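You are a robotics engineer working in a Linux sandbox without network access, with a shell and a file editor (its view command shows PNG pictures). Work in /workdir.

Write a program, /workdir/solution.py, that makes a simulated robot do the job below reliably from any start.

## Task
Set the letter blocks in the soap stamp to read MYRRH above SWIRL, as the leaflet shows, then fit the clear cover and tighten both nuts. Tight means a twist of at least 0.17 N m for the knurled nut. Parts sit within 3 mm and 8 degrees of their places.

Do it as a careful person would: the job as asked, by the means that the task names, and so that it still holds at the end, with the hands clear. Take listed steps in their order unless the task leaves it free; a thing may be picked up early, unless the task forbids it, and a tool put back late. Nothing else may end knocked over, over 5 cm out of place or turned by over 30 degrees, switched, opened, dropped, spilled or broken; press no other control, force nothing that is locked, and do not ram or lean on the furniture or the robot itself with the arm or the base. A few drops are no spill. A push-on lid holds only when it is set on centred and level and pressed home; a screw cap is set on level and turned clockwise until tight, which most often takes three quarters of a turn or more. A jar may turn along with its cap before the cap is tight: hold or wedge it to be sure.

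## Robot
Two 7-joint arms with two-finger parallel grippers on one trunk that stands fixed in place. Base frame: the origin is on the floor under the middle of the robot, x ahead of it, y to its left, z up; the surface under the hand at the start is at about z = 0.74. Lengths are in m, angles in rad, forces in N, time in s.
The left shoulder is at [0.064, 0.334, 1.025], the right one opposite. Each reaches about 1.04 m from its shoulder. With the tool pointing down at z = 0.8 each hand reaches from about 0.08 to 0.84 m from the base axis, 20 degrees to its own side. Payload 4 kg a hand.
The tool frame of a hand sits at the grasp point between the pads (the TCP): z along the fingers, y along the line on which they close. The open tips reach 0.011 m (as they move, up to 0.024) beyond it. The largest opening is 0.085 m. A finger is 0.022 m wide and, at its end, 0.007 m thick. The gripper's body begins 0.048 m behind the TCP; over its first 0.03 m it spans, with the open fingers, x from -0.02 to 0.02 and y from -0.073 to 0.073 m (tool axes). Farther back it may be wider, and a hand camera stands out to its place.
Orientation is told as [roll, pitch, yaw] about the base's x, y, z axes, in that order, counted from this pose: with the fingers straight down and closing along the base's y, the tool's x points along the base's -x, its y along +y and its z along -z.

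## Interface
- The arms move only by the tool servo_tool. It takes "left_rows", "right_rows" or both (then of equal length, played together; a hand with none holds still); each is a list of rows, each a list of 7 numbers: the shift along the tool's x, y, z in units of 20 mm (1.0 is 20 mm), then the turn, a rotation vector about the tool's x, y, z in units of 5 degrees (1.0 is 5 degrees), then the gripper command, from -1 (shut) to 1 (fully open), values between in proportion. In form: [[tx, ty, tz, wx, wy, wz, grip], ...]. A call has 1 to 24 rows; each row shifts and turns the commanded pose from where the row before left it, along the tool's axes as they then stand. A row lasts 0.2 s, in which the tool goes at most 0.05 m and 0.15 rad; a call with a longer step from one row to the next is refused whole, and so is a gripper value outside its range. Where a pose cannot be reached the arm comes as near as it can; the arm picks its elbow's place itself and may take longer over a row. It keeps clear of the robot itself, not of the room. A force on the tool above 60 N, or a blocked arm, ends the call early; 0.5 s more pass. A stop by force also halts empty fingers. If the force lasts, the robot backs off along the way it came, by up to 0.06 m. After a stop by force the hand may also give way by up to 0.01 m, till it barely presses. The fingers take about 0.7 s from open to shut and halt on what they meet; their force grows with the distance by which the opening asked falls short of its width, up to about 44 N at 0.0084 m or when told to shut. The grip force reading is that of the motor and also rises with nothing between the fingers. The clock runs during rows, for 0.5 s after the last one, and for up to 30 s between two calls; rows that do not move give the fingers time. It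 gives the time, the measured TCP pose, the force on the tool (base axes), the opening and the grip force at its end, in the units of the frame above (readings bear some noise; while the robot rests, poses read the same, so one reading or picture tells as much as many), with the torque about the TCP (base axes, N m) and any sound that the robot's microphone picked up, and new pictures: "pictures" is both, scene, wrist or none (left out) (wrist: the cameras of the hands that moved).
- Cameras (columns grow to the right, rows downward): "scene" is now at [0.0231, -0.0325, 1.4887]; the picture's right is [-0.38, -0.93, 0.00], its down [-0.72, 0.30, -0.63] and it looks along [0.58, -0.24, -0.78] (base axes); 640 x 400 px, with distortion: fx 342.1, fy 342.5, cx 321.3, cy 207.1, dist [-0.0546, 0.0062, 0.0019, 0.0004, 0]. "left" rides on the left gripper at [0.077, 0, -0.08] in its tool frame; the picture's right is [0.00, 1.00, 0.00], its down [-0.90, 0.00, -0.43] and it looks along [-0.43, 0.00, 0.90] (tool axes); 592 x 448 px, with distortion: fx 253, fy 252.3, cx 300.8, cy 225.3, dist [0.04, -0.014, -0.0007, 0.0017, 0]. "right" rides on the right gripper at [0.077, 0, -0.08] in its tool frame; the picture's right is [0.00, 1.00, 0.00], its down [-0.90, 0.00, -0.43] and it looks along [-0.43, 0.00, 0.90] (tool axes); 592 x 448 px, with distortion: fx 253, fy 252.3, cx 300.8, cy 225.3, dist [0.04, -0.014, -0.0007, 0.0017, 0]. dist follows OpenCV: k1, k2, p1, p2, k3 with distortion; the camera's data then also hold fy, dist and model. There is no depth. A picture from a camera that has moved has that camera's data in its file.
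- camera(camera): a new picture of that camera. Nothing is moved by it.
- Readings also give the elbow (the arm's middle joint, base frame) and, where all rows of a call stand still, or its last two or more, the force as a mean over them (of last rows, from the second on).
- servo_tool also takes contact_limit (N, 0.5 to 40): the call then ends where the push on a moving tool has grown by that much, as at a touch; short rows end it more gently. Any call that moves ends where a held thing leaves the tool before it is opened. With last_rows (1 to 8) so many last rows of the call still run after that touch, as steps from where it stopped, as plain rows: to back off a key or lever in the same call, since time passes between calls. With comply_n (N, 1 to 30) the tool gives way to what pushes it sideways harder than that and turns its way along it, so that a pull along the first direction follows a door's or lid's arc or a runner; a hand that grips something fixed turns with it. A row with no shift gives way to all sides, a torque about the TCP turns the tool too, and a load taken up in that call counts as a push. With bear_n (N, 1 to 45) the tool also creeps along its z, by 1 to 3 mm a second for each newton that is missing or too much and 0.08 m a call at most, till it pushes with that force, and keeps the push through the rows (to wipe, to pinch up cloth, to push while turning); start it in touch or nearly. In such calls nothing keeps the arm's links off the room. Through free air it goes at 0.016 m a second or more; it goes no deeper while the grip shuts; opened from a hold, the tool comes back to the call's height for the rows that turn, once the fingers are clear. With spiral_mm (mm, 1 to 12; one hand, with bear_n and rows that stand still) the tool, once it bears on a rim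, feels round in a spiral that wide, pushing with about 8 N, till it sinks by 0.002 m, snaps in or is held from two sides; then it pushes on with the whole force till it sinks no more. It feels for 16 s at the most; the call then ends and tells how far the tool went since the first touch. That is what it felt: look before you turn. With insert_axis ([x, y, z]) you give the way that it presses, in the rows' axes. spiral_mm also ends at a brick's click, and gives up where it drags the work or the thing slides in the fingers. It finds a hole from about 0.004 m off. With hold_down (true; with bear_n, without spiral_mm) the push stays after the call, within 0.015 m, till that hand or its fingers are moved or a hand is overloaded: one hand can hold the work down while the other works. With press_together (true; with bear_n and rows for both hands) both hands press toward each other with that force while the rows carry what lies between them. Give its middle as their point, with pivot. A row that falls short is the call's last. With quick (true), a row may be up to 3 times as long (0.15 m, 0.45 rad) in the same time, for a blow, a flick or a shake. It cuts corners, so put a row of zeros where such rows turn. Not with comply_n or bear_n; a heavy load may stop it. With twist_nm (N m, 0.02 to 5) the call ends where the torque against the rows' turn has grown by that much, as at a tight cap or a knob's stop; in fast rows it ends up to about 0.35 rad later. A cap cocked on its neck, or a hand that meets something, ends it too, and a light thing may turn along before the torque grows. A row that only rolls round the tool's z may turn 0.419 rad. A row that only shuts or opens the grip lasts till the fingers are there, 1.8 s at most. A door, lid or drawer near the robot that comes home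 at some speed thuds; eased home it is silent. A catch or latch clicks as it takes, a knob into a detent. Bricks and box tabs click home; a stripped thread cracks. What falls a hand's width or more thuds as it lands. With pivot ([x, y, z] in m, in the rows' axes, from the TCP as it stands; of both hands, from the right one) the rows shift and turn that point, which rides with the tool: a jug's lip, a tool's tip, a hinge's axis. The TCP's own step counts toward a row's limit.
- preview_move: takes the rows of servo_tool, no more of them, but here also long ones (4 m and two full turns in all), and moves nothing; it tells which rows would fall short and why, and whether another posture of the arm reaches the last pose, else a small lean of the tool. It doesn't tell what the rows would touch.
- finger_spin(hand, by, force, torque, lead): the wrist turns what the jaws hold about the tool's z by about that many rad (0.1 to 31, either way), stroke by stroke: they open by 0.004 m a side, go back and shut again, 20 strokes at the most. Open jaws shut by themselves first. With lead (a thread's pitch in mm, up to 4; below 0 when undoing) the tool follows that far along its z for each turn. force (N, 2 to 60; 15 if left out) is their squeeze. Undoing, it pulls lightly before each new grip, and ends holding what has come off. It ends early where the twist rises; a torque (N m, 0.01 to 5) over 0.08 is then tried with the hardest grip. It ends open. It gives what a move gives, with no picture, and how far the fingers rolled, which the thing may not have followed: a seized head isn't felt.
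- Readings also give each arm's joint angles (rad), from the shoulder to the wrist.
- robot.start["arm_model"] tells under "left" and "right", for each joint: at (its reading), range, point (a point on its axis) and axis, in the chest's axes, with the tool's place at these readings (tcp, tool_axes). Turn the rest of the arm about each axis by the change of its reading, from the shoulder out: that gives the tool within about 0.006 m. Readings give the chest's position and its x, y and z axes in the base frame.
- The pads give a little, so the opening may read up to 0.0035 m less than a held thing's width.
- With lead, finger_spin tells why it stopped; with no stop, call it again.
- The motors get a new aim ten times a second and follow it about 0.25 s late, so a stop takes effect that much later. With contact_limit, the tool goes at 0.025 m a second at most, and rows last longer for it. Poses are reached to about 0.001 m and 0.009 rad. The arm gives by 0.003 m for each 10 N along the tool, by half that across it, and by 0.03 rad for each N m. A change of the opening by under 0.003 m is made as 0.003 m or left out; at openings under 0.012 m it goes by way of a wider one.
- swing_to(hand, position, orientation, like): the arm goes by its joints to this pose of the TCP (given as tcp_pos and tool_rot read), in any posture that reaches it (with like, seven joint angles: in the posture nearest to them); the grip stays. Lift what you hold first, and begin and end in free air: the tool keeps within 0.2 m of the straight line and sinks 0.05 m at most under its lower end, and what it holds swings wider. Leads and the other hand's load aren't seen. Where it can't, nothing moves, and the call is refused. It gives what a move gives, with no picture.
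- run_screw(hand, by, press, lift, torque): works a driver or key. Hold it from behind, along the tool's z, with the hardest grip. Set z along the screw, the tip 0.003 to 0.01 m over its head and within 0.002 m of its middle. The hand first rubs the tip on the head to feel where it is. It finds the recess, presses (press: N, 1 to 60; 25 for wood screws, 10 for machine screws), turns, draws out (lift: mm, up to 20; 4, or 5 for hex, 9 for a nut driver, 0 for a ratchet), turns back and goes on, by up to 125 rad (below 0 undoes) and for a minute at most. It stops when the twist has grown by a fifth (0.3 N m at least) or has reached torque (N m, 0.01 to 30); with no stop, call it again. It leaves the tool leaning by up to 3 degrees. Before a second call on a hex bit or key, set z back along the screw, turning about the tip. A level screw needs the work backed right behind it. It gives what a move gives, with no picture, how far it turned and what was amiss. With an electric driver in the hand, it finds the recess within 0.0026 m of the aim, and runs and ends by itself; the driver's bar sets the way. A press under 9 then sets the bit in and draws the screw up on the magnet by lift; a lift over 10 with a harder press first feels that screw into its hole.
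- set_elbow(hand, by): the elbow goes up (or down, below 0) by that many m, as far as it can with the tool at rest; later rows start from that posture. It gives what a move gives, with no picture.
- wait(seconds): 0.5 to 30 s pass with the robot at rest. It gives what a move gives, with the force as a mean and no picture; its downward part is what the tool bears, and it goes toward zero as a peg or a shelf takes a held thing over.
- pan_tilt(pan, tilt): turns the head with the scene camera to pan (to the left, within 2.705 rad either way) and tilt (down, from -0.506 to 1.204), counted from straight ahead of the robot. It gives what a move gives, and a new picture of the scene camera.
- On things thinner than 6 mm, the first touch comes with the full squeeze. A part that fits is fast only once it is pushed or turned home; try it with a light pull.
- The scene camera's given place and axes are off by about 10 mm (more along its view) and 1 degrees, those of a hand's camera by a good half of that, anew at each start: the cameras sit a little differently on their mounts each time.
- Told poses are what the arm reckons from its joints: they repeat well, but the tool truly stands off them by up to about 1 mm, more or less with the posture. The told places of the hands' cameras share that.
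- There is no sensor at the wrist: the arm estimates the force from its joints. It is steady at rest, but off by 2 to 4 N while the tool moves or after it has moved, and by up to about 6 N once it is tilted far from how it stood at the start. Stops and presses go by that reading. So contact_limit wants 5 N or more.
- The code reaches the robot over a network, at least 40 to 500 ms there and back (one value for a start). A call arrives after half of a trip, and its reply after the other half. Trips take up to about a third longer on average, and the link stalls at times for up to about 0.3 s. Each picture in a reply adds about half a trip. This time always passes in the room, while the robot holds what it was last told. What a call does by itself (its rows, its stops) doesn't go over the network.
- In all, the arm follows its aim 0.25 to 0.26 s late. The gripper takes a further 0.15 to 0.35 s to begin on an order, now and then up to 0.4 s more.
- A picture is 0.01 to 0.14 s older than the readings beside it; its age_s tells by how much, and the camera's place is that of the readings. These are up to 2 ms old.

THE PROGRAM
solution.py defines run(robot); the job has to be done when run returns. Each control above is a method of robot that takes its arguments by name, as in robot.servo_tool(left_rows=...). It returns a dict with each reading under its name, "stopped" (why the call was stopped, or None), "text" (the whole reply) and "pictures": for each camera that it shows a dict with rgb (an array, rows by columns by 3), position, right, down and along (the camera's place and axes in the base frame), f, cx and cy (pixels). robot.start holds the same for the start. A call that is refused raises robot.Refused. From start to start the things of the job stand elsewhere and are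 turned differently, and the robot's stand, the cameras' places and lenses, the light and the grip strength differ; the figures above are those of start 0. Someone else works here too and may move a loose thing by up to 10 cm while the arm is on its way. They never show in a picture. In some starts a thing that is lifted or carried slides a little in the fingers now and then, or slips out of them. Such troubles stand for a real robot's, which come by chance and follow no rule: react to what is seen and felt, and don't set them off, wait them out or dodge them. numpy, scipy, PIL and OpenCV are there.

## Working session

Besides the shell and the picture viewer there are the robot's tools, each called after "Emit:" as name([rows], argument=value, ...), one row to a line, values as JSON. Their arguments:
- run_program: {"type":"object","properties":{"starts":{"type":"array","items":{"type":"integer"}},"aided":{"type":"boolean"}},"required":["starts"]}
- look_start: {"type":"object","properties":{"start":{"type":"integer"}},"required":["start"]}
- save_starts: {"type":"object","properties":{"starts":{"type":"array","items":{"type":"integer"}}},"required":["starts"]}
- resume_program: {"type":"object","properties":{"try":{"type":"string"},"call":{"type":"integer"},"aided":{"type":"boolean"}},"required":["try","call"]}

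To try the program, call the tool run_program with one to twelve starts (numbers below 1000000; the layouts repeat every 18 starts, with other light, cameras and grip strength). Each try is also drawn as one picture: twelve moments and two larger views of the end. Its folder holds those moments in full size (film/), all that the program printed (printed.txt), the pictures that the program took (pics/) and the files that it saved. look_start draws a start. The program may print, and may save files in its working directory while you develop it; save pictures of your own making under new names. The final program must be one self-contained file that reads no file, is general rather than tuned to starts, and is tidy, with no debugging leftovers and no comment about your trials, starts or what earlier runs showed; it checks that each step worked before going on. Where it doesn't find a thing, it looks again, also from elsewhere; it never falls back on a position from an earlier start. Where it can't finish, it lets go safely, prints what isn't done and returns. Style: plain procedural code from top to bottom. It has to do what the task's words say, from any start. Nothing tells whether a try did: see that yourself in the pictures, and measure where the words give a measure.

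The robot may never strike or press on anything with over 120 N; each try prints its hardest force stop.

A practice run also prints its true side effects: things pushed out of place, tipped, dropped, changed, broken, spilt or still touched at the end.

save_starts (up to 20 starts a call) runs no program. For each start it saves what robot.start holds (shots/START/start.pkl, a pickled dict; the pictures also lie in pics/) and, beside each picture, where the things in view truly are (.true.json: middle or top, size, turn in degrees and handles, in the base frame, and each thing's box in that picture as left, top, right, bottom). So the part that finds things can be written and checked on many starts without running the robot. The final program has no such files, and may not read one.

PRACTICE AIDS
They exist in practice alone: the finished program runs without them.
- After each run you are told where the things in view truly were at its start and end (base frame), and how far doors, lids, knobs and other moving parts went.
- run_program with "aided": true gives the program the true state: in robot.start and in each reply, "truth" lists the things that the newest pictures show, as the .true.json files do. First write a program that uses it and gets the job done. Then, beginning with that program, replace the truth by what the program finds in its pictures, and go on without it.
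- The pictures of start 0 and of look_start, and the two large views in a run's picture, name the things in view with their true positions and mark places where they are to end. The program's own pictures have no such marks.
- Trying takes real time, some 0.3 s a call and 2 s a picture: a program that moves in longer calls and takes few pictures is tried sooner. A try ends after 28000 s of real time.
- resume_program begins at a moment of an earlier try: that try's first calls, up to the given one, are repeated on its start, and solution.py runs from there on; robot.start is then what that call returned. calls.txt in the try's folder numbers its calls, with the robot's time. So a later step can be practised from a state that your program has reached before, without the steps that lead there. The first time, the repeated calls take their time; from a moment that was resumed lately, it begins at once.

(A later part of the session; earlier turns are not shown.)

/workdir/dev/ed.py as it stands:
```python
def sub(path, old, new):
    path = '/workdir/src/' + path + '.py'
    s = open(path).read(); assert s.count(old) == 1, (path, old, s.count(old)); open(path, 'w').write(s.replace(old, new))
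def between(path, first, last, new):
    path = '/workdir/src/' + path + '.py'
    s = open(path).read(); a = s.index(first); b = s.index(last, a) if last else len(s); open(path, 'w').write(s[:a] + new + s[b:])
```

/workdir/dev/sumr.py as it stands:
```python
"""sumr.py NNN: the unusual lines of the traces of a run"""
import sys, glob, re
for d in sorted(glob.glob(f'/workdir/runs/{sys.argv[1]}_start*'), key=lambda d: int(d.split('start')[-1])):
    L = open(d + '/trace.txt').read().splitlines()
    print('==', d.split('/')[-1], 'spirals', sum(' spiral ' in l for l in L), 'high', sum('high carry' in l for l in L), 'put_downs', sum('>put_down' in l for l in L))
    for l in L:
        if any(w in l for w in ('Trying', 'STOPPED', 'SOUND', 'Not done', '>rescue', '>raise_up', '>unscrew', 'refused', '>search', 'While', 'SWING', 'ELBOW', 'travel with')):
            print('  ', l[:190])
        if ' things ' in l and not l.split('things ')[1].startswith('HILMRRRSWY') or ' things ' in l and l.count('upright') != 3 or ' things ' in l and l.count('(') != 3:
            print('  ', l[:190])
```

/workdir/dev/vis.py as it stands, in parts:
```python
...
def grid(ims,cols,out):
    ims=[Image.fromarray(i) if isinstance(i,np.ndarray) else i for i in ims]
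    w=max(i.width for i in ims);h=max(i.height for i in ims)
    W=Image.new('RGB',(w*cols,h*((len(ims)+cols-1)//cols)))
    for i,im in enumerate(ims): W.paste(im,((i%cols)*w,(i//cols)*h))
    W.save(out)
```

Emit:
run_program(starts=[32,2031,42,43,44,45,46,47,48,49,51,52])

```text
start 32: the program ran to its end; ended at 1075 s after 323 calls; force stops 0; side effects: none; picture: runs/045_start32/film.png
truly, at the start (base frame, m): stamp body middle [0.486, -0.232, 0.768], turned 51.0 degrees; letter m block middle [0.511, -0.337, 0.754], turned -25.0 degrees; letter y block middle [0.548, -0.359, 0.754], turned -12.0 degrees; letter r block middle [0.535, -0.455, 0.754], turned 54.0 degrees; letter r block middle [0.788, -0.598, 0.754], turned 171.0 degrees; letter h block middle [0.72, -0.244, 0.754], turned -160.0 degrees; letter s block middle [0.521, -0.616, 0.754], turned 53.0 degrees; letter w block middle [0.739, -0.674, 0.754], turned 23.0 degrees; letter i block middle [0.674, -0.009, 0.754], turned -65.0 degrees; letter r block middle [0.508, -0.671, 0.754], turned -128.0 degrees; letter l block middle [0.719, -0.07, 0.754], turned 8.0 degrees; stamp cover middle [0.669, -0.353, 0.755], turned 144.0 degrees; knurled nut middle [0.784, -0.382, 0.748], turned 73.0 degrees; knurled nut middle [0.729, -0.542, 0.748], turned -152.0 degrees; spacer ring middle [0.541, 0.063, 0.745], turned -90.0 degrees; spacer ring middle [0.546, 0.12, 0.745], turned -90.0 degrees
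truly, at the end (base frame, m): stamp body middle [0.385, -0.221, 0.768], turned 90.0 degrees; letter m block middle [0.403, -0.188, 0.76], turned -91.0 degrees; letter y block middle [0.403, -0.204, 0.76], turned -91.0 degrees; letter r block middle [0.403, -0.221, 0.76], turned -91.0 degrees; letter r block middle [0.367, -0.237, 0.76], turned -91.0 degrees; letter h block middle [0.402, -0.254, 0.76], turned -92.0 degrees; letter s block middle [0.367, -0.188, 0.76], turned -91.0 degrees; letter w block middle [0.367, -0.204, 0.76], turned -90.0 degrees; letter i block middle [0.367, -0.22, 0.76], turned -90.0 degrees; letter r block middle [0.403, -0.238, 0.76], turned -91.0 degrees; letter l block middle [0.367, -0.254, 0.76], turned -91.0 degrees; stamp cover middle [0.385, -0.221, 0.79], turned -91.0 degrees; knurled nut middle [0.385, -0.163, 0.791], turned 104.0 degrees; knurled nut middle [0.384, -0.279, 0.791], turned 16.0 degrees; letter t block middle [0.61, -0.486, 0.759], turned -90.0 degrees; dowelled rail middle [0.628, 0.27, 0.799], turned -90.0 degrees
1067 Done: the stamp reads MYRRH above SWIRL, the cover is on and both nuts are tight.

start 2031: the program ran to its end; ended at 967 s after 280 calls; force stops 0; side effects: none; picture: runs/045_start2031/film.png
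truly, at the start (base frame, m): stamp body middle [0.542, -0.356, 0.768], turned -90.0 degrees; letter m block middle [0.669, -0.123, 0.754], turned 48.0 degrees; letter y block middle [0.712, -0.476, 0.754], turned 41.0 degrees; letter r block middle [0.68, -0.523, 0.754], turned 160.0 degrees; letter r block middle [0.387, -0.523, 0.754], turned 113.0 degrees; letter h block middle [0.724, -0.257, 0.754], turned -167.0 degrees; letter s block middle [0.592, -0.716, 0.754], turned 133.0 degrees; letter w block middle [0.447, -0.271, 0.754], turned -153.0 degrees; letter i block middle [0.406, -0.252, 0.754], turned -141.0 degrees; letter r block middle [0.409, -0.307, 0.754], turned -176.0 degrees; letter l block middle [0.505, -0.204, 0.754], turned -22.0 degrees; stamp cover middle [0.65, -0.325, 0.755], turned -85.0 degrees; knurled nut middle [0.432, -0.177, 0.748], turned 157.0 degrees; knurled nut middle [0.432, -0.541, 0.748], turned -165.0 degrees; letter u block middle [0.56, -0.532, 0.759], turned -90.0 degrees; letter t block middle [0.56, -0.486, 0.759], turned -90.0 degrees
truly, at the end (base frame, m): stamp body middle [0.385, -0.22, 0.768], turned -90.0 degrees; letter m block middle [0.403, -0.187, 0.76], turned -90.0 degrees; letter y block middle [0.403, -0.203, 0.76], turned -90.0 degrees; letter r block middle [0.403, -0.236, 0.76], turned -90.0 degrees; letter r block middle [0.367, -0.236, 0.76], turned -90.0 degrees; letter h block middle [0.403, -0.253, 0.76], turned -90.0 degrees; letter s block middle [0.367, -0.187, 0.76], turned -90.0 degrees; letter w block middle [0.367, -0.204, 0.76], turned -90.0 degrees; letter i block middle [0.367, -0.22, 0.76], turned -90.0 degrees; letter r block middle [0.403, -0.22, 0.76], turned -90.0 degrees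; letter l block middle [0.367, -0.252, 0.76], turned -90.0 degrees; stamp cover middle [0.385, -0.22, 0.79], turned -90.0 degrees; knurled nut middle [0.385, -0.162, 0.791], turned 127.0 degrees; knurled nut middle [0.385, -0.278, 0.791], turned 13.0 degrees; letter t block middle [0.56, -0.486, 0.759], turned -90.0 degrees; dowelled rail middle [0.578, 0.27, 0.799], turned -90.0 degrees
960 Done: the stamp reads MYRRH above SWIRL, the cover is on and both nuts are tight.

start 42: the program ran to its end; ended at 954 s after 284 calls; force stops 0; side effects: none; picture: runs/045_start42/film.png
truly, at the start (base frame, m): stamp body middle [0.538, -0.25, 0.768], turned -90.0 degrees; letter m block middle [0.615, -0.192, 0.754], turned -177.0 degrees; letter y block middle [0.721, -0.508, 0.754], turned -131.0 degrees; letter r block middle [0.451, -0.439, 0.754], turned 168.0 degrees; letter r block middle [0.619, -0.235, 0.754], turned 140.0 degrees; letter h block middle [0.716, -0.085, 0.754], turned -1.0 degrees; letter s block middle [0.491, -0.469, 0.754], turned -119.0 degrees; letter w block middle [0.615, -0.3, 0.754], turned -110.0 degrees; letter i block middle [0.425, 0.047, 0.754], turned -3.0 degrees; letter r block middle [0.667, -0.513, 0.754], turned -144.0 degrees; letter l block middle [0.48, -0.086, 0.754], turned -37.0 degrees; stamp cover middle [0.686, -0.301, 0.755], turned -90.0 degrees; knurled nut middle [0.436, -0.281, 0.748], turned -172.0 degrees; knurled nut middle [0.392, -0.3, 0.748], turned 86.0 degrees; letter n block middle [0.56, -0.068, 0.759], turned -90.0 degrees; letter o block middle [0.56, -0.114, 0.759], turned -90.0 degrees
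truly, at the end (base frame, m): stamp body middle [0.386, -0.179, 0.768], turned -90.0 degrees; letter m block middle [0.404, -0.146, 0.76], turned -90.0 degrees; letter y block middle [0.404, -0.163, 0.76], turned -90.0 degrees; letter r block middle [0.404, -0.196, 0.76], turned -90.0 degrees; letter r block middle [0.404, -0.179, 0.76], turned -90.0 degrees; letter h block middle [0.404, -0.212, 0.76], turned -90.0 degrees; letter s block middle [0.368, -0.146, 0.76], turned -90.0 degrees; letter w block middle [0.368, -0.163, 0.76], turned -90.0 degrees; letter i block middle [0.368, -0.179, 0.76], turned -90.0 degrees; letter r block middle [0.368, -0.196, 0.76], turned -90.0 degrees; letter l block middle [0.368, -0.212, 0.76], turned -90.0 degrees; stamp cover middle [0.387, -0.18, 0.79], turned -90.0 degrees; knurled nut middle [0.386, -0.121, 0.791], turned 158.0 degrees; knurled nut middle [0.386, -0.237, 0.791], turned -133.0 degrees; spacer ring middle [0.496, 0.22, 0.745], turned -90.0 degrees; letter u block middle [0.56, -0.432, 0.759], turned -90.0 degrees
946 Done: the stamp reads MYRRH above SWIRL, the cover is on and both nuts are tight.

start 43: the program ran to its end; ended at 1027 s after 296 calls; force stops 0; side effects: none; picture: runs/045_start43/film.png
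truly, at the start (base frame, m): stamp body middle [0.538, -0.41, 0.768], turned -93.0 degrees; letter m block middle [0.412, -0.401, 0.754], turned 171.0 degrees; letter y block middle [0.364, -0.527, 0.754], turned 115.0 degrees; letter r block middle [0.684, -0.531, 0.754], turned 165.0 degrees; letter r block middle [0.621, -0.726, 0.754], turned 71.0 degrees; letter h block middle [0.541, -0.064, 0.754], turned -36.0 degrees; letter s block middle [0.447, -0.364, 0.754], turned -31.0 degrees; letter w block middle [0.618, -0.482, 0.754], turned 144.0 degrees; letter i block middle [0.407, -0.36, 0.754], turned 49.0 degrees; letter r block middle [0.627, -0.372, 0.754], turned -164.0 degrees; letter l block middle [0.477, -0.242, 0.754], turned -172.0 degrees; stamp cover middle [0.703, -0.296, 0.755], turned 76.0 degrees; knurled nut middle [0.792, -0.148, 0.748], turned 61.0 degrees; knurled nut middle [0.353, -0.589, 0.748], turned -28.0 degrees; spacer ring middle [0.491, 0.013, 0.745], turned -90.0 degrees; spacer ring middle [0.496, 0.07, 0.745], turned -90.0 degrees
truly, at the end (base frame, m): stamp body middle [0.385, -0.219, 0.768], turned -89.0 degrees; letter m block middle [0.402, -0.186, 0.76], turned -89.0 degrees; letter y block middle [0.402, -0.201, 0.76], turned -89.0 degrees; letter r block middle [0.403, -0.235, 0.76], turned -89.0 degrees; letter r block middle [0.367, -0.235, 0.76], turned -89.0 degrees; letter h block middle [0.403, -0.251, 0.76], turned -89.0 degrees; letter s block middle [0.367, -0.186, 0.76], turned -89.0 degrees; letter w block middle [0.367, -0.202, 0.76], turned -89.0 degrees; letter i block middle [0.367, -0.219, 0.76], turned -89.0 degrees; letter r block middle [0.402, -0.218, 0.76], turned -89.0 degrees; letter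 l block middle [0.368, -0.251, 0.76], turned -89.0 degrees; stamp cover middle [0.384, -0.218, 0.79], turned 90.0 degrees; knurled nut middle [0.385, -0.277, 0.791], turned -80.0 degrees; knurled nut middle [0.384, -0.161, 0.791], turned -30.0 degrees; dish slat middle [0.508, 0.42, 0.744], turned -88.0 degrees; dowelled rail middle [0.578, 0.22, 0.799], turned -90.0 degrees
1018 Done: the stamp reads MYRRH above SWIRL, the cover is on and both nuts are tight.

start 44: the program ran to its end; ended at 1003 s after 317 calls; force stops 0; side effects: none; picture: runs/045_start44/film.png
truly, at the start (base frame, m): stamp body middle [0.599, -0.263, 0.768], turned -95.0 degrees; letter m block middle [0.752, -0.098, 0.754], turned 63.0 degrees; letter y block middle [0.413, -0.401, 0.754], turned -148.0 degrees; letter r block middle [0.751, -0.469, 0.754], turned -76.0 degrees; letter r block middle [0.518, -0.375, 0.754], turned -79.0 degrees; letter h block middle [0.739, -0.422, 0.754], turned -157.0 degrees; letter s block middle [0.482, -0.503, 0.754], turned -69.0 degrees; letter w block middle [0.439, -0.551, 0.754], turned 148.0 degrees; letter i block middle [0.78, -0.273, 0.754], turned -31.0 degrees; letter r block middle [0.719, -0.523, 0.754], turned 36.0 degrees; letter l block middle [0.499, -0.007, 0.754], turned 5.0 degrees; stamp cover middle [0.706, -0.268, 0.755], turned -98.0 degrees; knurled nut middle [0.778, -0.224, 0.748], turned -108.0 degrees; knurled nut middle [0.492, -0.248, 0.748], turned -33.0 degrees; letter n block middle [0.61, -0.068, 0.759], turned -90.0 degrees; letter o block middle [0.61, -0.114, 0.759], turned -90.0 degrees
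truly, at the end (base frame, m): stamp body middle [0.386, -0.219, 0.768], turned -90.0 degrees; letter m block middle [0.403, -0.186, 0.76], turned -90.0 degrees; letter y block middle [0.404, -0.203, 0.76], turned -90.0 degrees; letter r block middle [0.404, -0.236, 0.76], turned -90.0 degrees; letter r block middle [0.404, -0.219, 0.76], turned -89.0 degrees; letter h block middle [0.404, -0.252, 0.76], turned -90.0 degrees; letter s block middle [0.367, -0.186, 0.76], turned -90.0 degrees; letter w block middle [0.367, -0.203, 0.76], turned -90.0 degrees; letter i block middle [0.368, -0.219, 0.76], turned -90.0 degrees; letter r block middle [0.368, -0.236, 0.76], turned -90.0 degrees; letter l block middle [0.368, -0.252, 0.76], turned -90.0 degrees; stamp cover middle [0.385, -0.22, 0.79], turned -90.0 degrees; knurled nut middle [0.386, -0.277, 0.791], turned 101.0 degrees; knurled nut middle [0.385, -0.161, 0.791], turned -39.0 degrees; spacer ring middle [0.546, 0.22, 0.745], turned -90.0 degrees; letter u block middle [0.61, -0.432, 0.759], turned -90.0 degrees
995 Done: the stamp reads MYRRH above SWIRL, the cover is on and both nuts are tight.

start 45: the program ran to its end; ended at 977 s after 290 calls; force stops 0; side effects: none; picture: runs/045_start45/film.png
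truly, at the start (base frame, m): stamp body middle [0.368, -0.115, 0.768], turned -113.0 degrees; letter m block middle [0.6, -0.272, 0.754], turned 94.0 degrees; letter y block middle [0.566, -0.627, 0.754], turned 127.0 degrees; letter r block middle [0.65, -0.197, 0.754], turned 169.0 degrees; letter r block middle [0.545, -0.185, 0.754], turned 163.0 degrees; letter h block middle [0.427, 0.026, 0.754], turned 77.0 degrees; letter s block middle [0.554, -0.312, 0.754], turned -68.0 degrees; letter w block middle [0.707, -0.521, 0.754], turned 127.0 degrees; letter i block middle [0.673, -0.277, 0.754], turned -32.0 degrees; letter r block middle [0.389, -0.583, 0.754], turned 105.0 degrees; letter l block middle [0.477, -0.061, 0.754], turned -67.0 degrees; stamp cover middle [0.391, -0.411, 0.755], turned -105.0 degrees; knurled nut middle [0.587, -0.221, 0.748], turned 117.0 degrees; knurled nut middle [0.469, -0.22, 0.748], turned -69.0 degrees; letter n block middle [0.56, -0.068, 0.759], turned -90.0 degrees; letter o block middle [0.56, -0.114, 0.759], turned -90.0 degrees
truly, at the end (base frame, m): stamp body middle [0.386, -0.22, 0.768], turned -90.0 degrees; letter m block middle [0.403, -0.187, 0.76], turned -89.0 degrees; letter y block middle [0.403, -0.204, 0.76], turned -90.0 degrees; letter r block middle [0.404, -0.237, 0.76], turned -90.0 degrees; letter r block middle [0.403, -0.22, 0.76], turned -90.0 degrees; letter h block middle [0.404, -0.253, 0.76], turned -89.0 degrees; letter s block middle [0.368, -0.187, 0.76], turned -89.0 degrees; letter w block middle [0.368, -0.204, 0.76], turned -90.0 degrees; letter i block middle [0.368, -0.221, 0.76], turned -90.0 degrees; letter r block middle [0.368, -0.237, 0.76], turned -90.0 degrees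; letter l block middle [0.368, -0.253, 0.76], turned -90.0 degrees; stamp cover middle [0.386, -0.219, 0.79], turned -90.0 degrees; knurled nut middle [0.386, -0.278, 0.791], turned -66.0 degrees; knurled nut middle [0.385, -0.162, 0.791], turned -75.0 degrees; spacer ring middle [0.496, 0.22, 0.745], turned -90.0 degrees; letter u block middle [0.56, -0.432, 0.759], turned -90.0 degrees
968 Done: the stamp reads MYRRH above SWIRL, the cover is on and both nuts are tight.

start 46: the program ran to its end; ended at 1211 s after 382 calls; force stops 0; side effects: none; picture: runs/045_start46/film.png
truly, at the start (base frame, m): stamp body middle [0.668, -0.226, 0.768], turned -85.0 degrees; letter m block middle [0.661, 0.082, 0.754], turned -22.0 degrees; letter y block middle [0.573, -0.256, 0.754], turned 165.0 degrees; letter r block middle [0.84, -0.175, 0.754], turned -127.0 degrees; letter r block middle [0.553, -0.171, 0.754], turned 179.0 degrees; letter h block middle [0.529, 0.062, 0.754], turned -170.0 degrees; letter s block middle [0.602, -0.425, 0.754], turned 49.0 degrees; letter w block middle [0.544, -0.463, 0.754], turned 46.0 degrees; letter i block middle [0.655, -0.337, 0.754], turned -153.0 degrees; letter r block middle [0.718, -0.593, 0.754], turned 27.0 degrees; letter l block middle [0.773, -0.082, 0.754], turned -64.0 degrees; stamp cover middle [0.763, -0.25, 0.755], turned -87.0 degrees; knurled nut middle [0.476, -0.057, 0.748], turned 168.0 degrees; knurled nut middle [0.847, -0.096, 0.748], turned -94.0 degrees; letter u block middle [0.66, -0.432, 0.759], turned -90.0 degrees; letter t block middle [0.66, -0.386, 0.759], turned -90.0 degrees
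truly, at the end (base frame, m): stamp body middle [0.387, -0.22, 0.768], turned -90.0 degrees; letter m block middle [0.405, -0.188, 0.76], turned -90.0 degrees; letter y block middle [0.405, -0.204, 0.76], turned -90.0 degrees; letter r block middle [0.404, -0.237, 0.76], turned -90.0 degrees; letter r block middle [0.405, -0.221, 0.76], turned -90.0 degrees; letter h block middle [0.404, -0.254, 0.76], turned -91.0 degrees; letter s block middle [0.369, -0.188, 0.76], turned -90.0 degrees; letter w block middle [0.369, -0.204, 0.76], turned -90.0 degrees; letter i block middle [0.368, -0.22, 0.76], turned -90.0 degrees; letter r block middle [0.368, -0.237, 0.76], turned -90.0 degrees; letter l block middle [0.368, -0.253, 0.76], turned -90.0 degrees; stamp cover middle [0.387, -0.22, 0.79], turned -90.0 degrees; knurled nut middle [0.387, -0.162, 0.791], turned 166.0 degrees; knurled nut middle [0.386, -0.278, 0.791], turned 87.0 degrees; spacer ring middle [0.596, 0.22, 0.745], turned -90.0 degrees; spacer ring middle [0.591, 0.163, 0.745], turned -90.0 degrees
85 Trying again to set M in socket 1: the fingers did not close on the part as they should.
205 Trying again to set R in socket 4: the part slipped out of the fingers.
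1207 Done: the stamp reads MYRRH above SWIRL, the cover is on and both nuts are tight.

start 47: the program ran to its end; ended at 1229 s after 336 calls; force stops 0; side effects: none; picture: runs/045_start47/film.png
truly, at the start (base frame, m): stamp body middle [0.588, -0.3, 0.768], turned -90.0 degrees; letter m block middle [0.744, -0.122, 0.754], turned 21.0 degrees; letter y block middle [0.787, -0.312, 0.754], turned 67.0 degrees; letter r block middle [0.648, -0.295, 0.754], turned -9.0 degrees; letter r block middle [0.481, -0.298, 0.754], turned 63.0 degrees; letter h block middle [0.472, -0.091, 0.754], turned 177.0 degrees; letter s block middle [0.751, -0.474, 0.754], turned 2.0 degrees; letter w block middle [0.55, -0.621, 0.754], turned -32.0 degrees; letter i block middle [0.546, -0.46, 0.754], turned -147.0 degrees; letter r block middle [0.796, -0.252, 0.754], turned 152.0 degrees; letter l block middle [0.505, -0.181, 0.754], turned 100.0 degrees; stamp cover middle [0.713, -0.3, 0.755], turned -87.0 degrees; knurled nut middle [0.784, -0.168, 0.748], turned -74.0 degrees; knurled nut middle [0.552, -0.407, 0.748], turned -43.0 degrees; spacer ring middle [0.541, 0.113, 0.745], turned -90.0 degrees; spacer ring middle [0.546, 0.17, 0.745], turned -90.0 degrees
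truly, at the end (base frame, m): stamp body middle [0.386, -0.219, 0.768], turned -89.0 degrees; letter m block middle [0.403, -0.186, 0.76], turned -90.0 degrees; letter y block middle [0.404, -0.203, 0.76], turned -89.0 degrees; letter r block middle [0.404, -0.219, 0.76], turned -90.0 degrees; letter r block middle [0.404, -0.235, 0.76], turned -89.0 degrees; letter h block middle [0.404, -0.252, 0.76], turned -89.0 degrees; letter s block middle [0.368, -0.187, 0.76], turned -89.0 degrees; letter w block middle [0.368, -0.203, 0.76], turned -90.0 degrees; letter i block middle [0.368, -0.219, 0.76], turned -89.0 degrees; letter r block middle [0.368, -0.236, 0.76], turned -89.0 degrees; letter l block middle [0.368, -0.252, 0.76], turned -89.0 degrees; stamp cover middle [0.386, -0.219, 0.79], turned -89.0 degrees; knurled nut middle [0.386, -0.277, 0.791], turned 102.0 degrees; knurled nut middle [0.385, -0.161, 0.791], turned -43.0 degrees; spacer ring middle [0.546, 0.17, 0.745], turned -90.0 degrees; letter t block middle [0.61, -0.436, 0.759], turned -90.0 degrees
1220 Done: the stamp reads MYRRH above SWIRL, the cover is on and both nuts are tight.

start 48: the program ran to its end; ended at 1084 s after 292 calls; force stops 0; side effects: none; picture: runs/045_start48/film.png
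truly, at the start (base frame, m): stamp body middle [0.437, -0.246, 0.768], turned 141.0 degrees; letter m block middle [0.46, -0.078, 0.754], turned 164.0 degrees; letter y block middle [0.591, -0.595, 0.754], turned 87.0 degrees; letter r block middle [0.609, -0.167, 0.754], turned 164.0 degrees; letter r block middle [0.571, -0.637, 0.754], turned -77.0 degrees; letter h block middle [0.521, 0.076, 0.754], turned -120.0 degrees; letter s block middle [0.464, -0.543, 0.754], turned 67.0 degrees; letter w block middle [0.488, -0.348, 0.754], turned -166.0 degrees; letter i block middle [0.682, -0.173, 0.754], turned 156.0 degrees; letter r block middle [0.666, -0.463, 0.754], turned 66.0 degrees; letter l block middle [0.513, -0.093, 0.754], turned 15.0 degrees; stamp cover middle [0.64, -0.26, 0.755], turned 18.0 degrees; knurled nut middle [0.691, -0.116, 0.748], turned 64.0 degrees; knurled nut middle [0.713, -0.447, 0.748], turned -63.0 degrees; letter n block middle [0.56, -0.068, 0.759], turned -90.0 degrees; letter o block middle [0.56, -0.114, 0.759], turned -90.0 degrees
truly, at the end (base frame, m): stamp body middle [0.385, -0.22, 0.768], turned -90.0 degrees; letter m block middle [0.403, -0.187, 0.76], turned -90.0 degrees; letter y block middle [0.403, -0.204, 0.76], turned -90.0 degrees; letter r block middle [0.403, -0.22, 0.76], turned -90.0 degrees; letter r block middle [0.367, -0.237, 0.76], turned -90.0 degrees; letter h block middle [0.403, -0.253, 0.76], turned -90.0 degrees; letter s block middle [0.367, -0.187, 0.76], turned -90.0 degrees; letter w block middle [0.367, -0.204, 0.76], turned -90.0 degrees; letter i block middle [0.367, -0.22, 0.76], turned -90.0 degrees; letter r block middle [0.403, -0.237, 0.76], turned -90.0 degrees; letter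 l block middle [0.367, -0.253, 0.76], turned -90.0 degrees; stamp cover middle [0.386, -0.22, 0.79], turned 90.0 degrees; knurled nut middle [0.385, -0.162, 0.791], turned 60.0 degrees; knurled nut middle [0.385, -0.278, 0.791], turned 115.0 degrees; spacer ring middle [0.496, 0.22, 0.745], turned -90.0 degrees; letter u block middle [0.56, -0.432, 0.759], turned -90.0 degrees
221 Trying again to set H in socket 5: the fingers did not close on the part as they should.
1076 Done: the stamp reads MYRRH above SWIRL, the cover is on and both nuts are tight.

start 49: the program ran to its end; ended at 1039 s after 306 calls; force stops 0; side effects: none; picture: runs/045_start49/film.png
truly, at the start (base frame, m): stamp body middle [0.435, -0.223, 0.768], turned -132.0 degrees; letter m block middle [0.747, -0.009, 0.754], turned -26.0 degrees; letter y block middle [0.461, -0.47, 0.754], turned 32.0 degrees; letter r block middle [0.494, -0.345, 0.754], turned 176.0 degrees; letter r block middle [0.721, -0.457, 0.754], turned -68.0 degrees; letter h block middle [0.791, -0.002, 0.754], turned -150.0 degrees; letter s block middle [0.635, -0.587, 0.754], turned -60.0 degrees; letter w block middle [0.494, -0.533, 0.754], turned -146.0 degrees; letter i block middle [0.537, -0.287, 0.754], turned 15.0 degrees; letter r block middle [0.496, -0.062, 0.754], turned -61.0 degrees; letter l block middle [0.708, -0.033, 0.754], turned -131.0 degrees; stamp cover middle [0.637, -0.245, 0.755], turned 47.0 degrees; knurled nut middle [0.421, -0.059, 0.748], turned 130.0 degrees; knurled nut middle [0.692, -0.371, 0.748], turned 115.0 degrees; letter u block middle [0.56, -0.432, 0.759], turned -90.0 degrees; letter t block middle [0.56, -0.386, 0.759], turned -90.0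 degrees
truly, at the end (base frame, m): stamp body middle [0.387, -0.22, 0.768], turned -90.0 degrees; letter m block middle [0.405, -0.187, 0.76], turned -90.0 degrees; letter y block middle [0.405, -0.204, 0.76], turned -90.0 degrees; letter r block middle [0.405, -0.221, 0.76], turned -90.0 degrees; letter r block middle [0.369, -0.237, 0.76], turned -90.0 degrees; letter h block middle [0.405, -0.254, 0.76], turned -90.0 degrees; letter s block middle [0.369, -0.188, 0.76], turned -90.0 degrees; letter w block middle [0.369, -0.204, 0.76], turned -90.0 degrees; letter i block middle [0.369, -0.22, 0.76], turned -90.0 degrees; letter r block middle [0.405, -0.237, 0.76], turned -90.0 degrees; letter l block middle [0.369, -0.253, 0.76], turned -90.0 degrees; stamp cover middle [0.387, -0.22, 0.79], turned 90.0 degrees; knurled nut middle [0.387, -0.162, 0.791], turned 129.0 degrees; knurled nut middle [0.387, -0.278, 0.791], turned -71.0 degrees; spacer ring middle [0.496, 0.22, 0.745], turned -90.0 degrees; letter u block middle [0.56, -0.432, 0.759], turned -90.0 degrees
1031 Done: the stamp reads MYRRH above SWIRL, the cover is on and both nuts are tight.

start 51: the program ran to its end; ended at 954 s after 279 calls; force stops 0; side effects: none; picture: runs/045_start51/film.png
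truly, at the start (base frame, m): stamp body middle [0.542, -0.356, 0.768], turned -90.0 degrees; letter m block middle [0.669, -0.123, 0.754], turned 48.0 degrees; letter y block middle [0.712, -0.476, 0.754], turned 41.0 degrees; letter r block middle [0.68, -0.523, 0.754], turned 160.0 degrees; letter r block middle [0.387, -0.523, 0.754], turned 113.0 degrees; letter h block middle [0.724, -0.257, 0.754], turned -167.0 degrees; letter s block middle [0.592, -0.716, 0.754], turned 133.0 degrees; letter w block middle [0.447, -0.271, 0.754], turned -153.0 degrees; letter i block middle [0.406, -0.252, 0.754], turned -141.0 degrees; letter r block middle [0.409, -0.307, 0.754], turned -176.0 degrees; letter l block middle [0.505, -0.204, 0.754], turned -22.0 degrees; stamp cover middle [0.65, -0.325, 0.755], turned -85.0 degrees; knurled nut middle [0.432, -0.177, 0.748], turned 157.0 degrees; knurled nut middle [0.432, -0.541, 0.748], turned -165.0 degrees; letter n block middle [0.56, -0.168, 0.759], turned -90.0 degrees; letter a block middle [0.616, -0.076, 0.759], turned -90.0 degrees
truly, at the end (base frame, m): stamp body middle [0.385, -0.22, 0.768], turned -90.0 degrees; letter m block middle [0.403, -0.187, 0.76], turned -90.0 degrees; letter y block middle [0.403, -0.204, 0.76], turned -90.0 degrees; letter r block middle [0.403, -0.236, 0.76], turned -90.0 degrees; letter r block middle [0.367, -0.237, 0.76], turned -90.0 degrees; letter h block middle [0.402, -0.253, 0.76], turned -90.0 degrees; letter s block middle [0.367, -0.187, 0.76], turned -90.0 degrees; letter w block middle [0.367, -0.204, 0.76], turned -90.0 degrees; letter i block middle [0.367, -0.22, 0.76], turned -90.0 degrees; letter r block middle [0.403, -0.22, 0.76], turned -90.0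 degrees; letter l block middle [0.367, -0.253, 0.76], turned -90.0 degrees; stamp cover middle [0.384, -0.22, 0.79], turned -91.0 degrees; knurled nut middle [0.385, -0.162, 0.791], turned 122.0 degrees; knurled nut middle [0.384, -0.278, 0.791], turned 10.0 degrees; letter t block middle [0.56, -0.486, 0.759], turned -90.0 degrees; dowelled rail middle [0.578, 0.27, 0.799], turned -90.0 degrees
946 Done: the stamp reads MYRRH above SWIRL, the cover is on and both nuts are tight.

start 52: the program ran to its end; ended at 1111 s after 328 calls; force stops 0; side effects: none; picture: runs/045_start52/film.png
truly, at the start (base frame, m): stamp body middle [0.579, -0.259, 0.768], turned -97.0 degrees; letter m block middle [0.551, -0.098, 0.754], turned 48.0 degrees; letter y block middle [0.558, -0.477, 0.754], turned 76.0 degrees; letter r block middle [0.635, -0.612, 0.754], turned 110.0 degrees; letter r block middle [0.477, -0.303, 0.754], turned -29.0 degrees; letter h block middle [0.721, -0.014, 0.754], turned 82.0 degrees; letter s block middle [0.487, -0.486, 0.754], turned 84.0 degrees; letter w block middle [0.425, -0.351, 0.754], turned -106.0 degrees; letter i block middle [0.751, -0.457, 0.754], turned 85.0 degrees; letter r block middle [0.497, -0.233, 0.754], turned 162.0 degrees; letter l block middle [0.738, -0.053, 0.754], turned -167.0 degrees; stamp cover middle [0.714, -0.26, 0.755], turned -94.0 degrees; knurled nut middle [0.739, -0.121, 0.748], turned -96.0 degrees; knurled nut middle [0.685, -0.606, 0.748], turned -66.0 degrees; dowelled rail middle [0.628, 0.37, 0.799], turned -90.0 degrees; dish slat middle [0.558, 0.57, 0.744], turned -87.0 degrees
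truly, at the end (base frame, m): stamp body middle [0.385, -0.221, 0.768], turned -90.0 degrees; letter m block middle [0.403, -0.188, 0.76], turned -90.0 degrees; letter y block middle [0.403, -0.204, 0.76], turned -90.0 degrees; letter r block middle [0.368, -0.238, 0.76], turned -90.0 degrees; letter r block middle [0.403, -0.237, 0.76], turned -90.0 degrees; letter h block middle [0.403, -0.254, 0.76], turned -90.0 degrees; letter s block middle [0.367, -0.188, 0.76], turned -90.0 degrees; letter w block middle [0.367, -0.205, 0.76], turned -90.0 degrees; letter i block middle [0.367, -0.221, 0.76], turned -90.0 degrees; letter r block middle [0.403, -0.221, 0.76], turned -90.0 degrees; letter l block middle [0.367, -0.254, 0.76], turned -90.0 degrees; stamp cover middle [0.385, -0.221, 0.79], turned -90.0 degrees; knurled nut middle [0.385, -0.163, 0.791], turned -96.0 degrees; knurled nut middle [0.385, -0.279, 0.791], turned 49.0 degrees; spacer ring middle [0.546, 0.22, 0.745], turned -90.0 degrees; spacer ring middle [0.541, 0.163, 0.745], turned -90.0 degrees
831 Trying again to tighten nut 2: the part slipped out of the fingers.
1103 Done: the stamp reads MYRRH above SWIRL, the cover is on and both nuts are tight.
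```

```bash
cd /workdir; python3 dev/sumr.py 045; for r in runs/045_*; do echo $r $(grep -h calibrate $r/trace.txt) $(grep -h errors $r/trace.txt | cut -c1-75); done
```

```text
== 045_start32 spirals 1 high 0 put_downs 5
== 045_start42 spirals 0 high 0 put_downs 2
== 045_start43 spirals 0 high 0 put_downs 3
== 045_start44 spirals 1 high 0 put_downs 5
== 045_start45 spirals 1 high 0 put_downs 2
      64.6 things ILMRRRSWY AENOTU [('nut', 'upright'), ('cover', 'upright'), ('nut', 'upright'), ('block', 'top')]
      64.6 >raise_up block  top [0.4257 0.028  0.748 ] 61 s0.89
== 045_start46 spirals 1 high 0 put_downs 7
      84.6 Trying again to set M in socket 1: the fingers did not close on the part as they should.
      90.1 >search ('find_stamp', array([ 0.668, -0.225,  0.758]))
      95.5 >rescue ('block', array([0.661, 0.083, 0.768]))
      98.2 >rescue ('block', array([0.661, 0.083, 0.768]))
     100.2 >rescue ('block', array([0.661, 0.083, 0.768]))
     102.0 >search ('gather', array([0.661, 0.083, 0.768]))
     202.5 STOPPED stopped in row 10 (right hand): the held thing left the tool; the commanded pose is now the measured one [0.7307, -0.1644, 0.8149]
     205.1 Trying again to set R in socket 4: the part slipped out of the fingers.
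     210.9 >search ('find_stamp', array([ 0.669, -0.225,  0.758]))
     215.6 >raise_up block  face [ 0.7895 -0.1455  0.749 ] -20 s0.98
     249.4 >raise_up block  face [ 0.5854 -0.1395  0.749 ] -119 s0.98
== 045_start47 spirals 1 high 0 put_downs 6
     574.4 >raise_up nut  rim [ 0.7898 -0.1734  0.7523] 3 s0.84
== 045_start48 spirals 1 high 0 put_downs 2
     220.8 Trying again to set H in socket 5: the fingers did not close on the part as they should.
     233.5 >search ('find_stamp', array([ 0.436, -0.246,  0.758]))
== 045_start49 spirals 0 high 0 put_downs 4
== 045_start51 spirals 0 high 0 put_downs 2
== 045_start52 spirals 2 high 0 put_downs 4
     828.2 STOPPED stopped in row 12 (right hand): the held thing left the tool; the commanded pose is now the measured one [0.5799, -0.5681, 0.812]
     831.1 Trying again to tighten nut 2: the part slipped out of the fingers.
     835.9 >search ('find_stamp', array([ 0.385, -0.22 ,  0.758]))
== 045_start2031 spirals 1 high 0 put_downs 2
runs/045_start2031 69.8 calibrate 8 0.47 [-1.3 -0.2 1.2] 69.8 errors [ -3. 3.9 -18.5 -6.1 7.4 6.2 1.1] body upright [
runs/045_start32 76.9 calibrate 8 0.56 [ 0.4 -1.5 1.2] 76.9 errors [ -0.3 -2.3 -19.1 -7. -13. 10.7 1.5] body upright [
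runs/045_start42 71.2 calibrate 8 0.39 [-1.1 -0.7 1.7] 71.2 errors [-1. 3.2 -1.8 -7.7 -1.9 1.6 1.6] body upright [ 0.5385
runs/045_start43 72.5 calibrate 9 0.69 [-0.4 1. 1. ] 72.5 errors [-3.7 2.4 -7.9 1.1 8. 9.9 5. ] body upright [ 0.5372
runs/045_start44 64.9 calibrate 8 0.31 [0.3 1.3 1.5] 64.9 errors [-9. -2.3 -2.5 6. 5.9 -3.2 1.5] body upright [ 0.5988
runs/045_start45 64.6 calibrate 6 0.33 [-1.3 0.6 1.4] 64.6 errors [-5.5 1.4 -4.3 -7.9 -6. -1.6 1.7] body upright [ 0.3679
runs/045_start46 66.7 calibrate 9 0.36 [1.1 0.9 1.4] 66.7 errors [ -0.3 5.3 -13.3 -4.2 -0.4 -4.1 1.5] body upright [
runs/045_start47 81.7 calibrate 8 0.32 [-1.2 0.9 1.1] 81.7 errors [-2.6 2. -3.3 -6.9 0.8 2.7 1.3] body upright [ 0.5876
runs/045_start48 82.5 calibrate 7 0.3 [-1.4 -0.5 0.8] 82.5 errors [ -4.3 5. -3.4 -6.5 0.4 -11.2 0.7] body upright [
runs/045_start49 76.5 calibrate 7 0.48 [-1.1 0.2 1.5] 76.5 errors [-5.8 2.2 -6.3 2.2 4.5 5.8 1. ] body upright [ 0.435
runs/045_start51 66.6 calibrate 8 0.45 [-0.1 -1.1 1.2] 66.6 errors [-4.2 -1.3 13.2 -4.9 -3.9 -0.4 2.3] body upright [ 0.5412
runs/045_start52 69.0 calibrate 9 0.37 [-1.1 -0.5 1.1] 69.0 errors [ 3.3 1.2 9.3 -12.3 -1.5 -3.2 1.9] body upright [
```

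View /workdir/runs/045_start46/film.png

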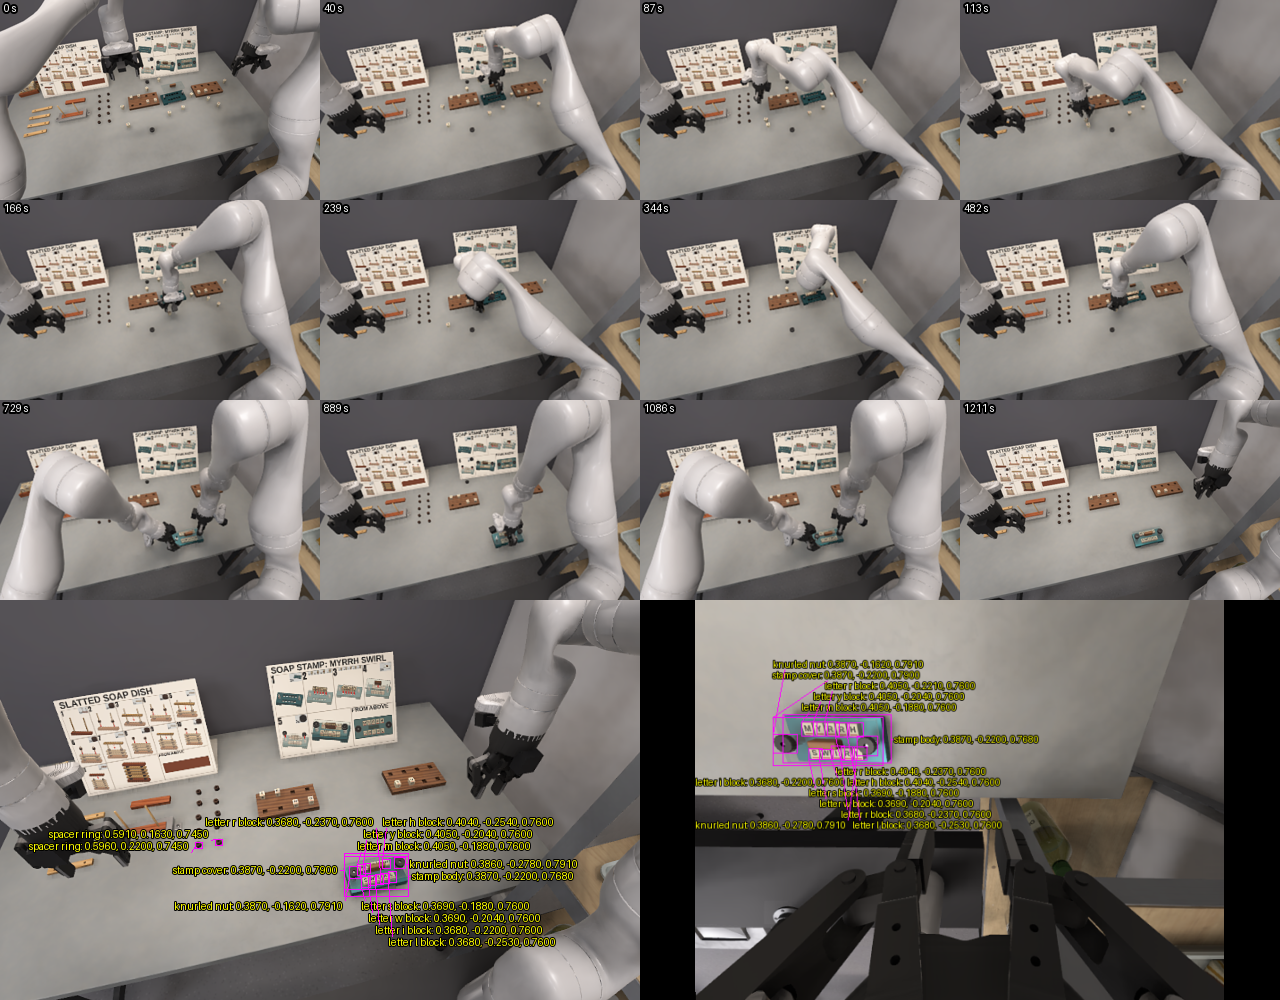

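```bash
cd /workdir; grep -h " down \| spiral \|cover " runs/045_start43/trace.txt | cut -c1-110; echo; awk '$1>560 && $1<680' runs/045_start47/trace.txt | cut -c1-150; grep " nut \[" runs/045_start47/trace.txt | head -20 | cut -c1-120
```

```text
  104.3 down [-0.2 -0.2  1. ] [-0.3, 0.6, 0.1]
  142.9 down [0.2 0.  0.8] [0.9, 0.0, 1.0]
  168.0 down [-0.2 -0.3  1.8] [0.7, 0.7, 2.1]
  195.8 down [-0.2  0.3  1.1] [0.7, 0.7, 1.6]
  225.3 down [ 0.1 -0.   0.8] [0.3, 0.3, 0.5]
  247.3 down [0.1 0.  0.5] [0.6, 0.5, 0.2]
  277.1 down [ 0.4 -0.2  0.8] [1.0, -0.4, 0.2]
  314.2 down [-0.1  0.1  0.7] [0.1, 0.3, 0.1]
  343.7 down [0.2 0.2 1. ] [0.5, 0.1, 0.6]
  372.9 down [ 0.3 -0.3  0.8] [-0.5, 0.5, 0.8]
  376.8 >fit_cover 
  382.5 >take cover  upright [ 0.7009 -0.2962  0.746 ] -104 s0.83 turn 0.00 lean 0.00 room 0.043
  404.4 down [ 0.7 -0.2  0.5] [0.9, 2.8, -0.6]
  408.2 cover 0.9 [-0.6 -0.7  0. ] 0.01
  477.0 down [-0.3 -0.6  1.1] [0.6, -0.4, 0.6]
  792.0 down [-0.2 -0.3  1.2] [0.5, 0.3, 0.8]
 1018.5 Done: the stamp reads MYRRH above SWIRL, the cover is on and both nuts are tight.

  562.9 carried 11 0 [-0.2 -0.5 -0.3] 0.002 [ 0.2  0.7  0.3  1.5 -0.2  0.9  1.7]
  562.9 refit 0.96 [0.0002 0.0023]
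  565.0 above [ 0.3 -0.1 -0.4]
  569.7 down [ 0.6 -0.7  0.9] [0.6, 0.8, 0.0]
  574.4 refit 1.0 [0.0004 0.0002]
  574.4 cover 0.92 [ 0.4 -0.7  0. ] 0.0
  574.4 >tighten_nut 
  574.4 >raise_up nut  rim [ 0.7898 -0.1734  0.7523] 3 s0.84
  580.6 nut [ 0.7836 -0.1664  0.756 ] upright 0 [1.05, 0.73, 0.69, 0.86]
  583.6 >move_stamp (0, 'body  upright [ 0.5859 -0.2951  0.758 ] -90 s1.00')
  583.6 >take body  upright [ 0.5859 -0.2951  0.758 ] -90 s1.00 turn 0.00 lean 0.00 room 0.077
  591.8 refit 1.0 [0.0002 0.0005]
  598.5 >put_down body
  607.6 carried 33 0 [-0.4  0.7 -0.4] 0.004 [ 1.   0.8  1.1  2.2 -1.1  0.8 -0.8]
  621.3 >take nut  upright [ 0.5517 -0.4048  0.756 ] 0 s0.83 turn 3.67 lean 0.00 room 0.011
  629.1 nut [ 0.5523 -0.406   0.756 ] upright 0 [1.01, 0.68, 0.71, 0.54]
  644.4 carried 30 0 [ 0.2 -0.3 -0. ] 0.004 [ 0.9  0.6  1.1  2.2 -0.8  0.8 -1.5]
  644.4 refit 1.0 [0.0007 0.0039]
  656.7 left 0.07 [1.9, 2.3, 0.6] 38.0
  656.7 refit 1.0 [0.0001 0.004 ]
  658.7 above [ 0.1 -0.2 -0.2]
  661.5 down [ 0.2 -0.5  1.1] [1.3, 0.7, -0.1]
   81.7 nut [ 0.5519 -0.406   0.756 ] upright 0 [1.1, 0.75, 0.67, 0.65]
   81.7 nut [ 0.5514 -0.4074  0.756 ] upright 0 [1.04, 0.67, 0.76, 0.7]
   81.7 nut [ 0.5527 -0.4078  0.756 ] upright 0 [1.09, 0.79, 0.86, 0.69]
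   81.7 nut [ 0.5523 -0.4059  0.756 ] upright 0 [1.1, 0.84, 0.83, 0.75]
   81.7 nut [ 0.7831 -0.1642  0.7523] rim -57 [0.45, 0.72, 0.76, 0.34]
   81.7 nut [ 0.7836 -0.1665  0.756 ] upright 0 [1.1, 0.78, 0.77, 0.75]
   81.7 nut [0.6469 0.1066 0.7523] rim 171 [0.45, 0.62, 0.63, 0.45]
   81.7 nut [ 0.7835 -0.1678  0.756 ] upright 0 [1.09, 0.78, 0.78, 0.78]
  157.7 nut [ 0.7838 -0.168   0.756 ] upright 0 [0.92, 0.7, 0.7, 0.67]
  182.6 nut [ 0.5514 -0.406   0.756 ] upright 0 [1.09, 0.7, 0.61, 0.61]
  190.2 nut [ 0.5518 -0.4065  0.756 ] upright 0 [1.0, 0.61, 0.44, 0.59]
  233.2 nut [ 0.5515 -0.4051  0.756 ] upright 0 [1.02, 0.65, 0.73, 0.64]
  268.1 nut [ 0.5517 -0.4048  0.756 ] upright 0 [0.83, 0.74, 0.71, 0.52]
  429.2 nut [ 0.7898 -0.1734  0.7523] rim 3 [0.68, 0.67, 0.84, 0.63]
  580.6 nut [ 0.7836 -0.1664  0.756 ] upright 0 [1.05, 0.73, 0.69, 0.86]
  629.1 nut [ 0.5523 -0.406   0.756 ] upright 0 [1.01, 0.68, 0.71, 0.54]
  930.1 nut [ 0.7843 -0.1669  0.7527] cone -75 [0.28, 0.72, 0.66, 0.19]
  930.1 nut [ 0.7838 -0.1666  0.756 ] upright 0 [1.0, 0.66, 0.66, 0.69]
  950.5 nut [ 0.5849 -0.2196  0.756 ] upright 0 [1.1, 0.7, 0.65, 0.72]
  956.5 nut [ 0.587  -0.2189  0.7527] cone -51 [0.33, 0.68, 0.68, 0.24]
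```

```bash
cd /workdir/dev && python3 - <<'EOF'
from ed import sub
sub('p6','''    points = grid[(labels == np.bincount(labels[(labels > 0) & (distances < 0.012)]).argmax()) & (distances < 0.02)]
''','''    label = np.bincount(labels[(labels > 0) & (distances < 0.012)], minlength=1).argmax()
    points = grid[(labels == label) & (distances < 0.02)]
''')
EOF
cd /workdir; python3 dev/final.py; cp solution.py /workdir/dev/clean_046.py; grep -n "open(\|pickle\|truth\|trace" solution.py; tail -25 solution.py
```

```text
2018 lines
                let_go()
                if state.lost_at is not None:
                    note(look_over(state.lost_at))
                find_stamp()
            shaken = False
            step()
        except (Mishap, state.robot.Refused) as mishap:
            print(f"Trying again to {name}: {mishap}.")
            shaken = True


def run(robot):
    begin(robot)
    try:
        park("left")
        get_to_know_the_table()
        do_the_job()
        print("Done: the stamp reads MYRRH above SWIRL, the cover is on and both nuts are tight.")
    except GiveUp as reason:
        print(f"Not done, as {reason}. Still to do: {next_step()[0]}, and the steps after it.")
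        try:
            let_go()
        except Mishap as mishap:
            print(f"While letting go: {mishap}.")
    park("right")
```

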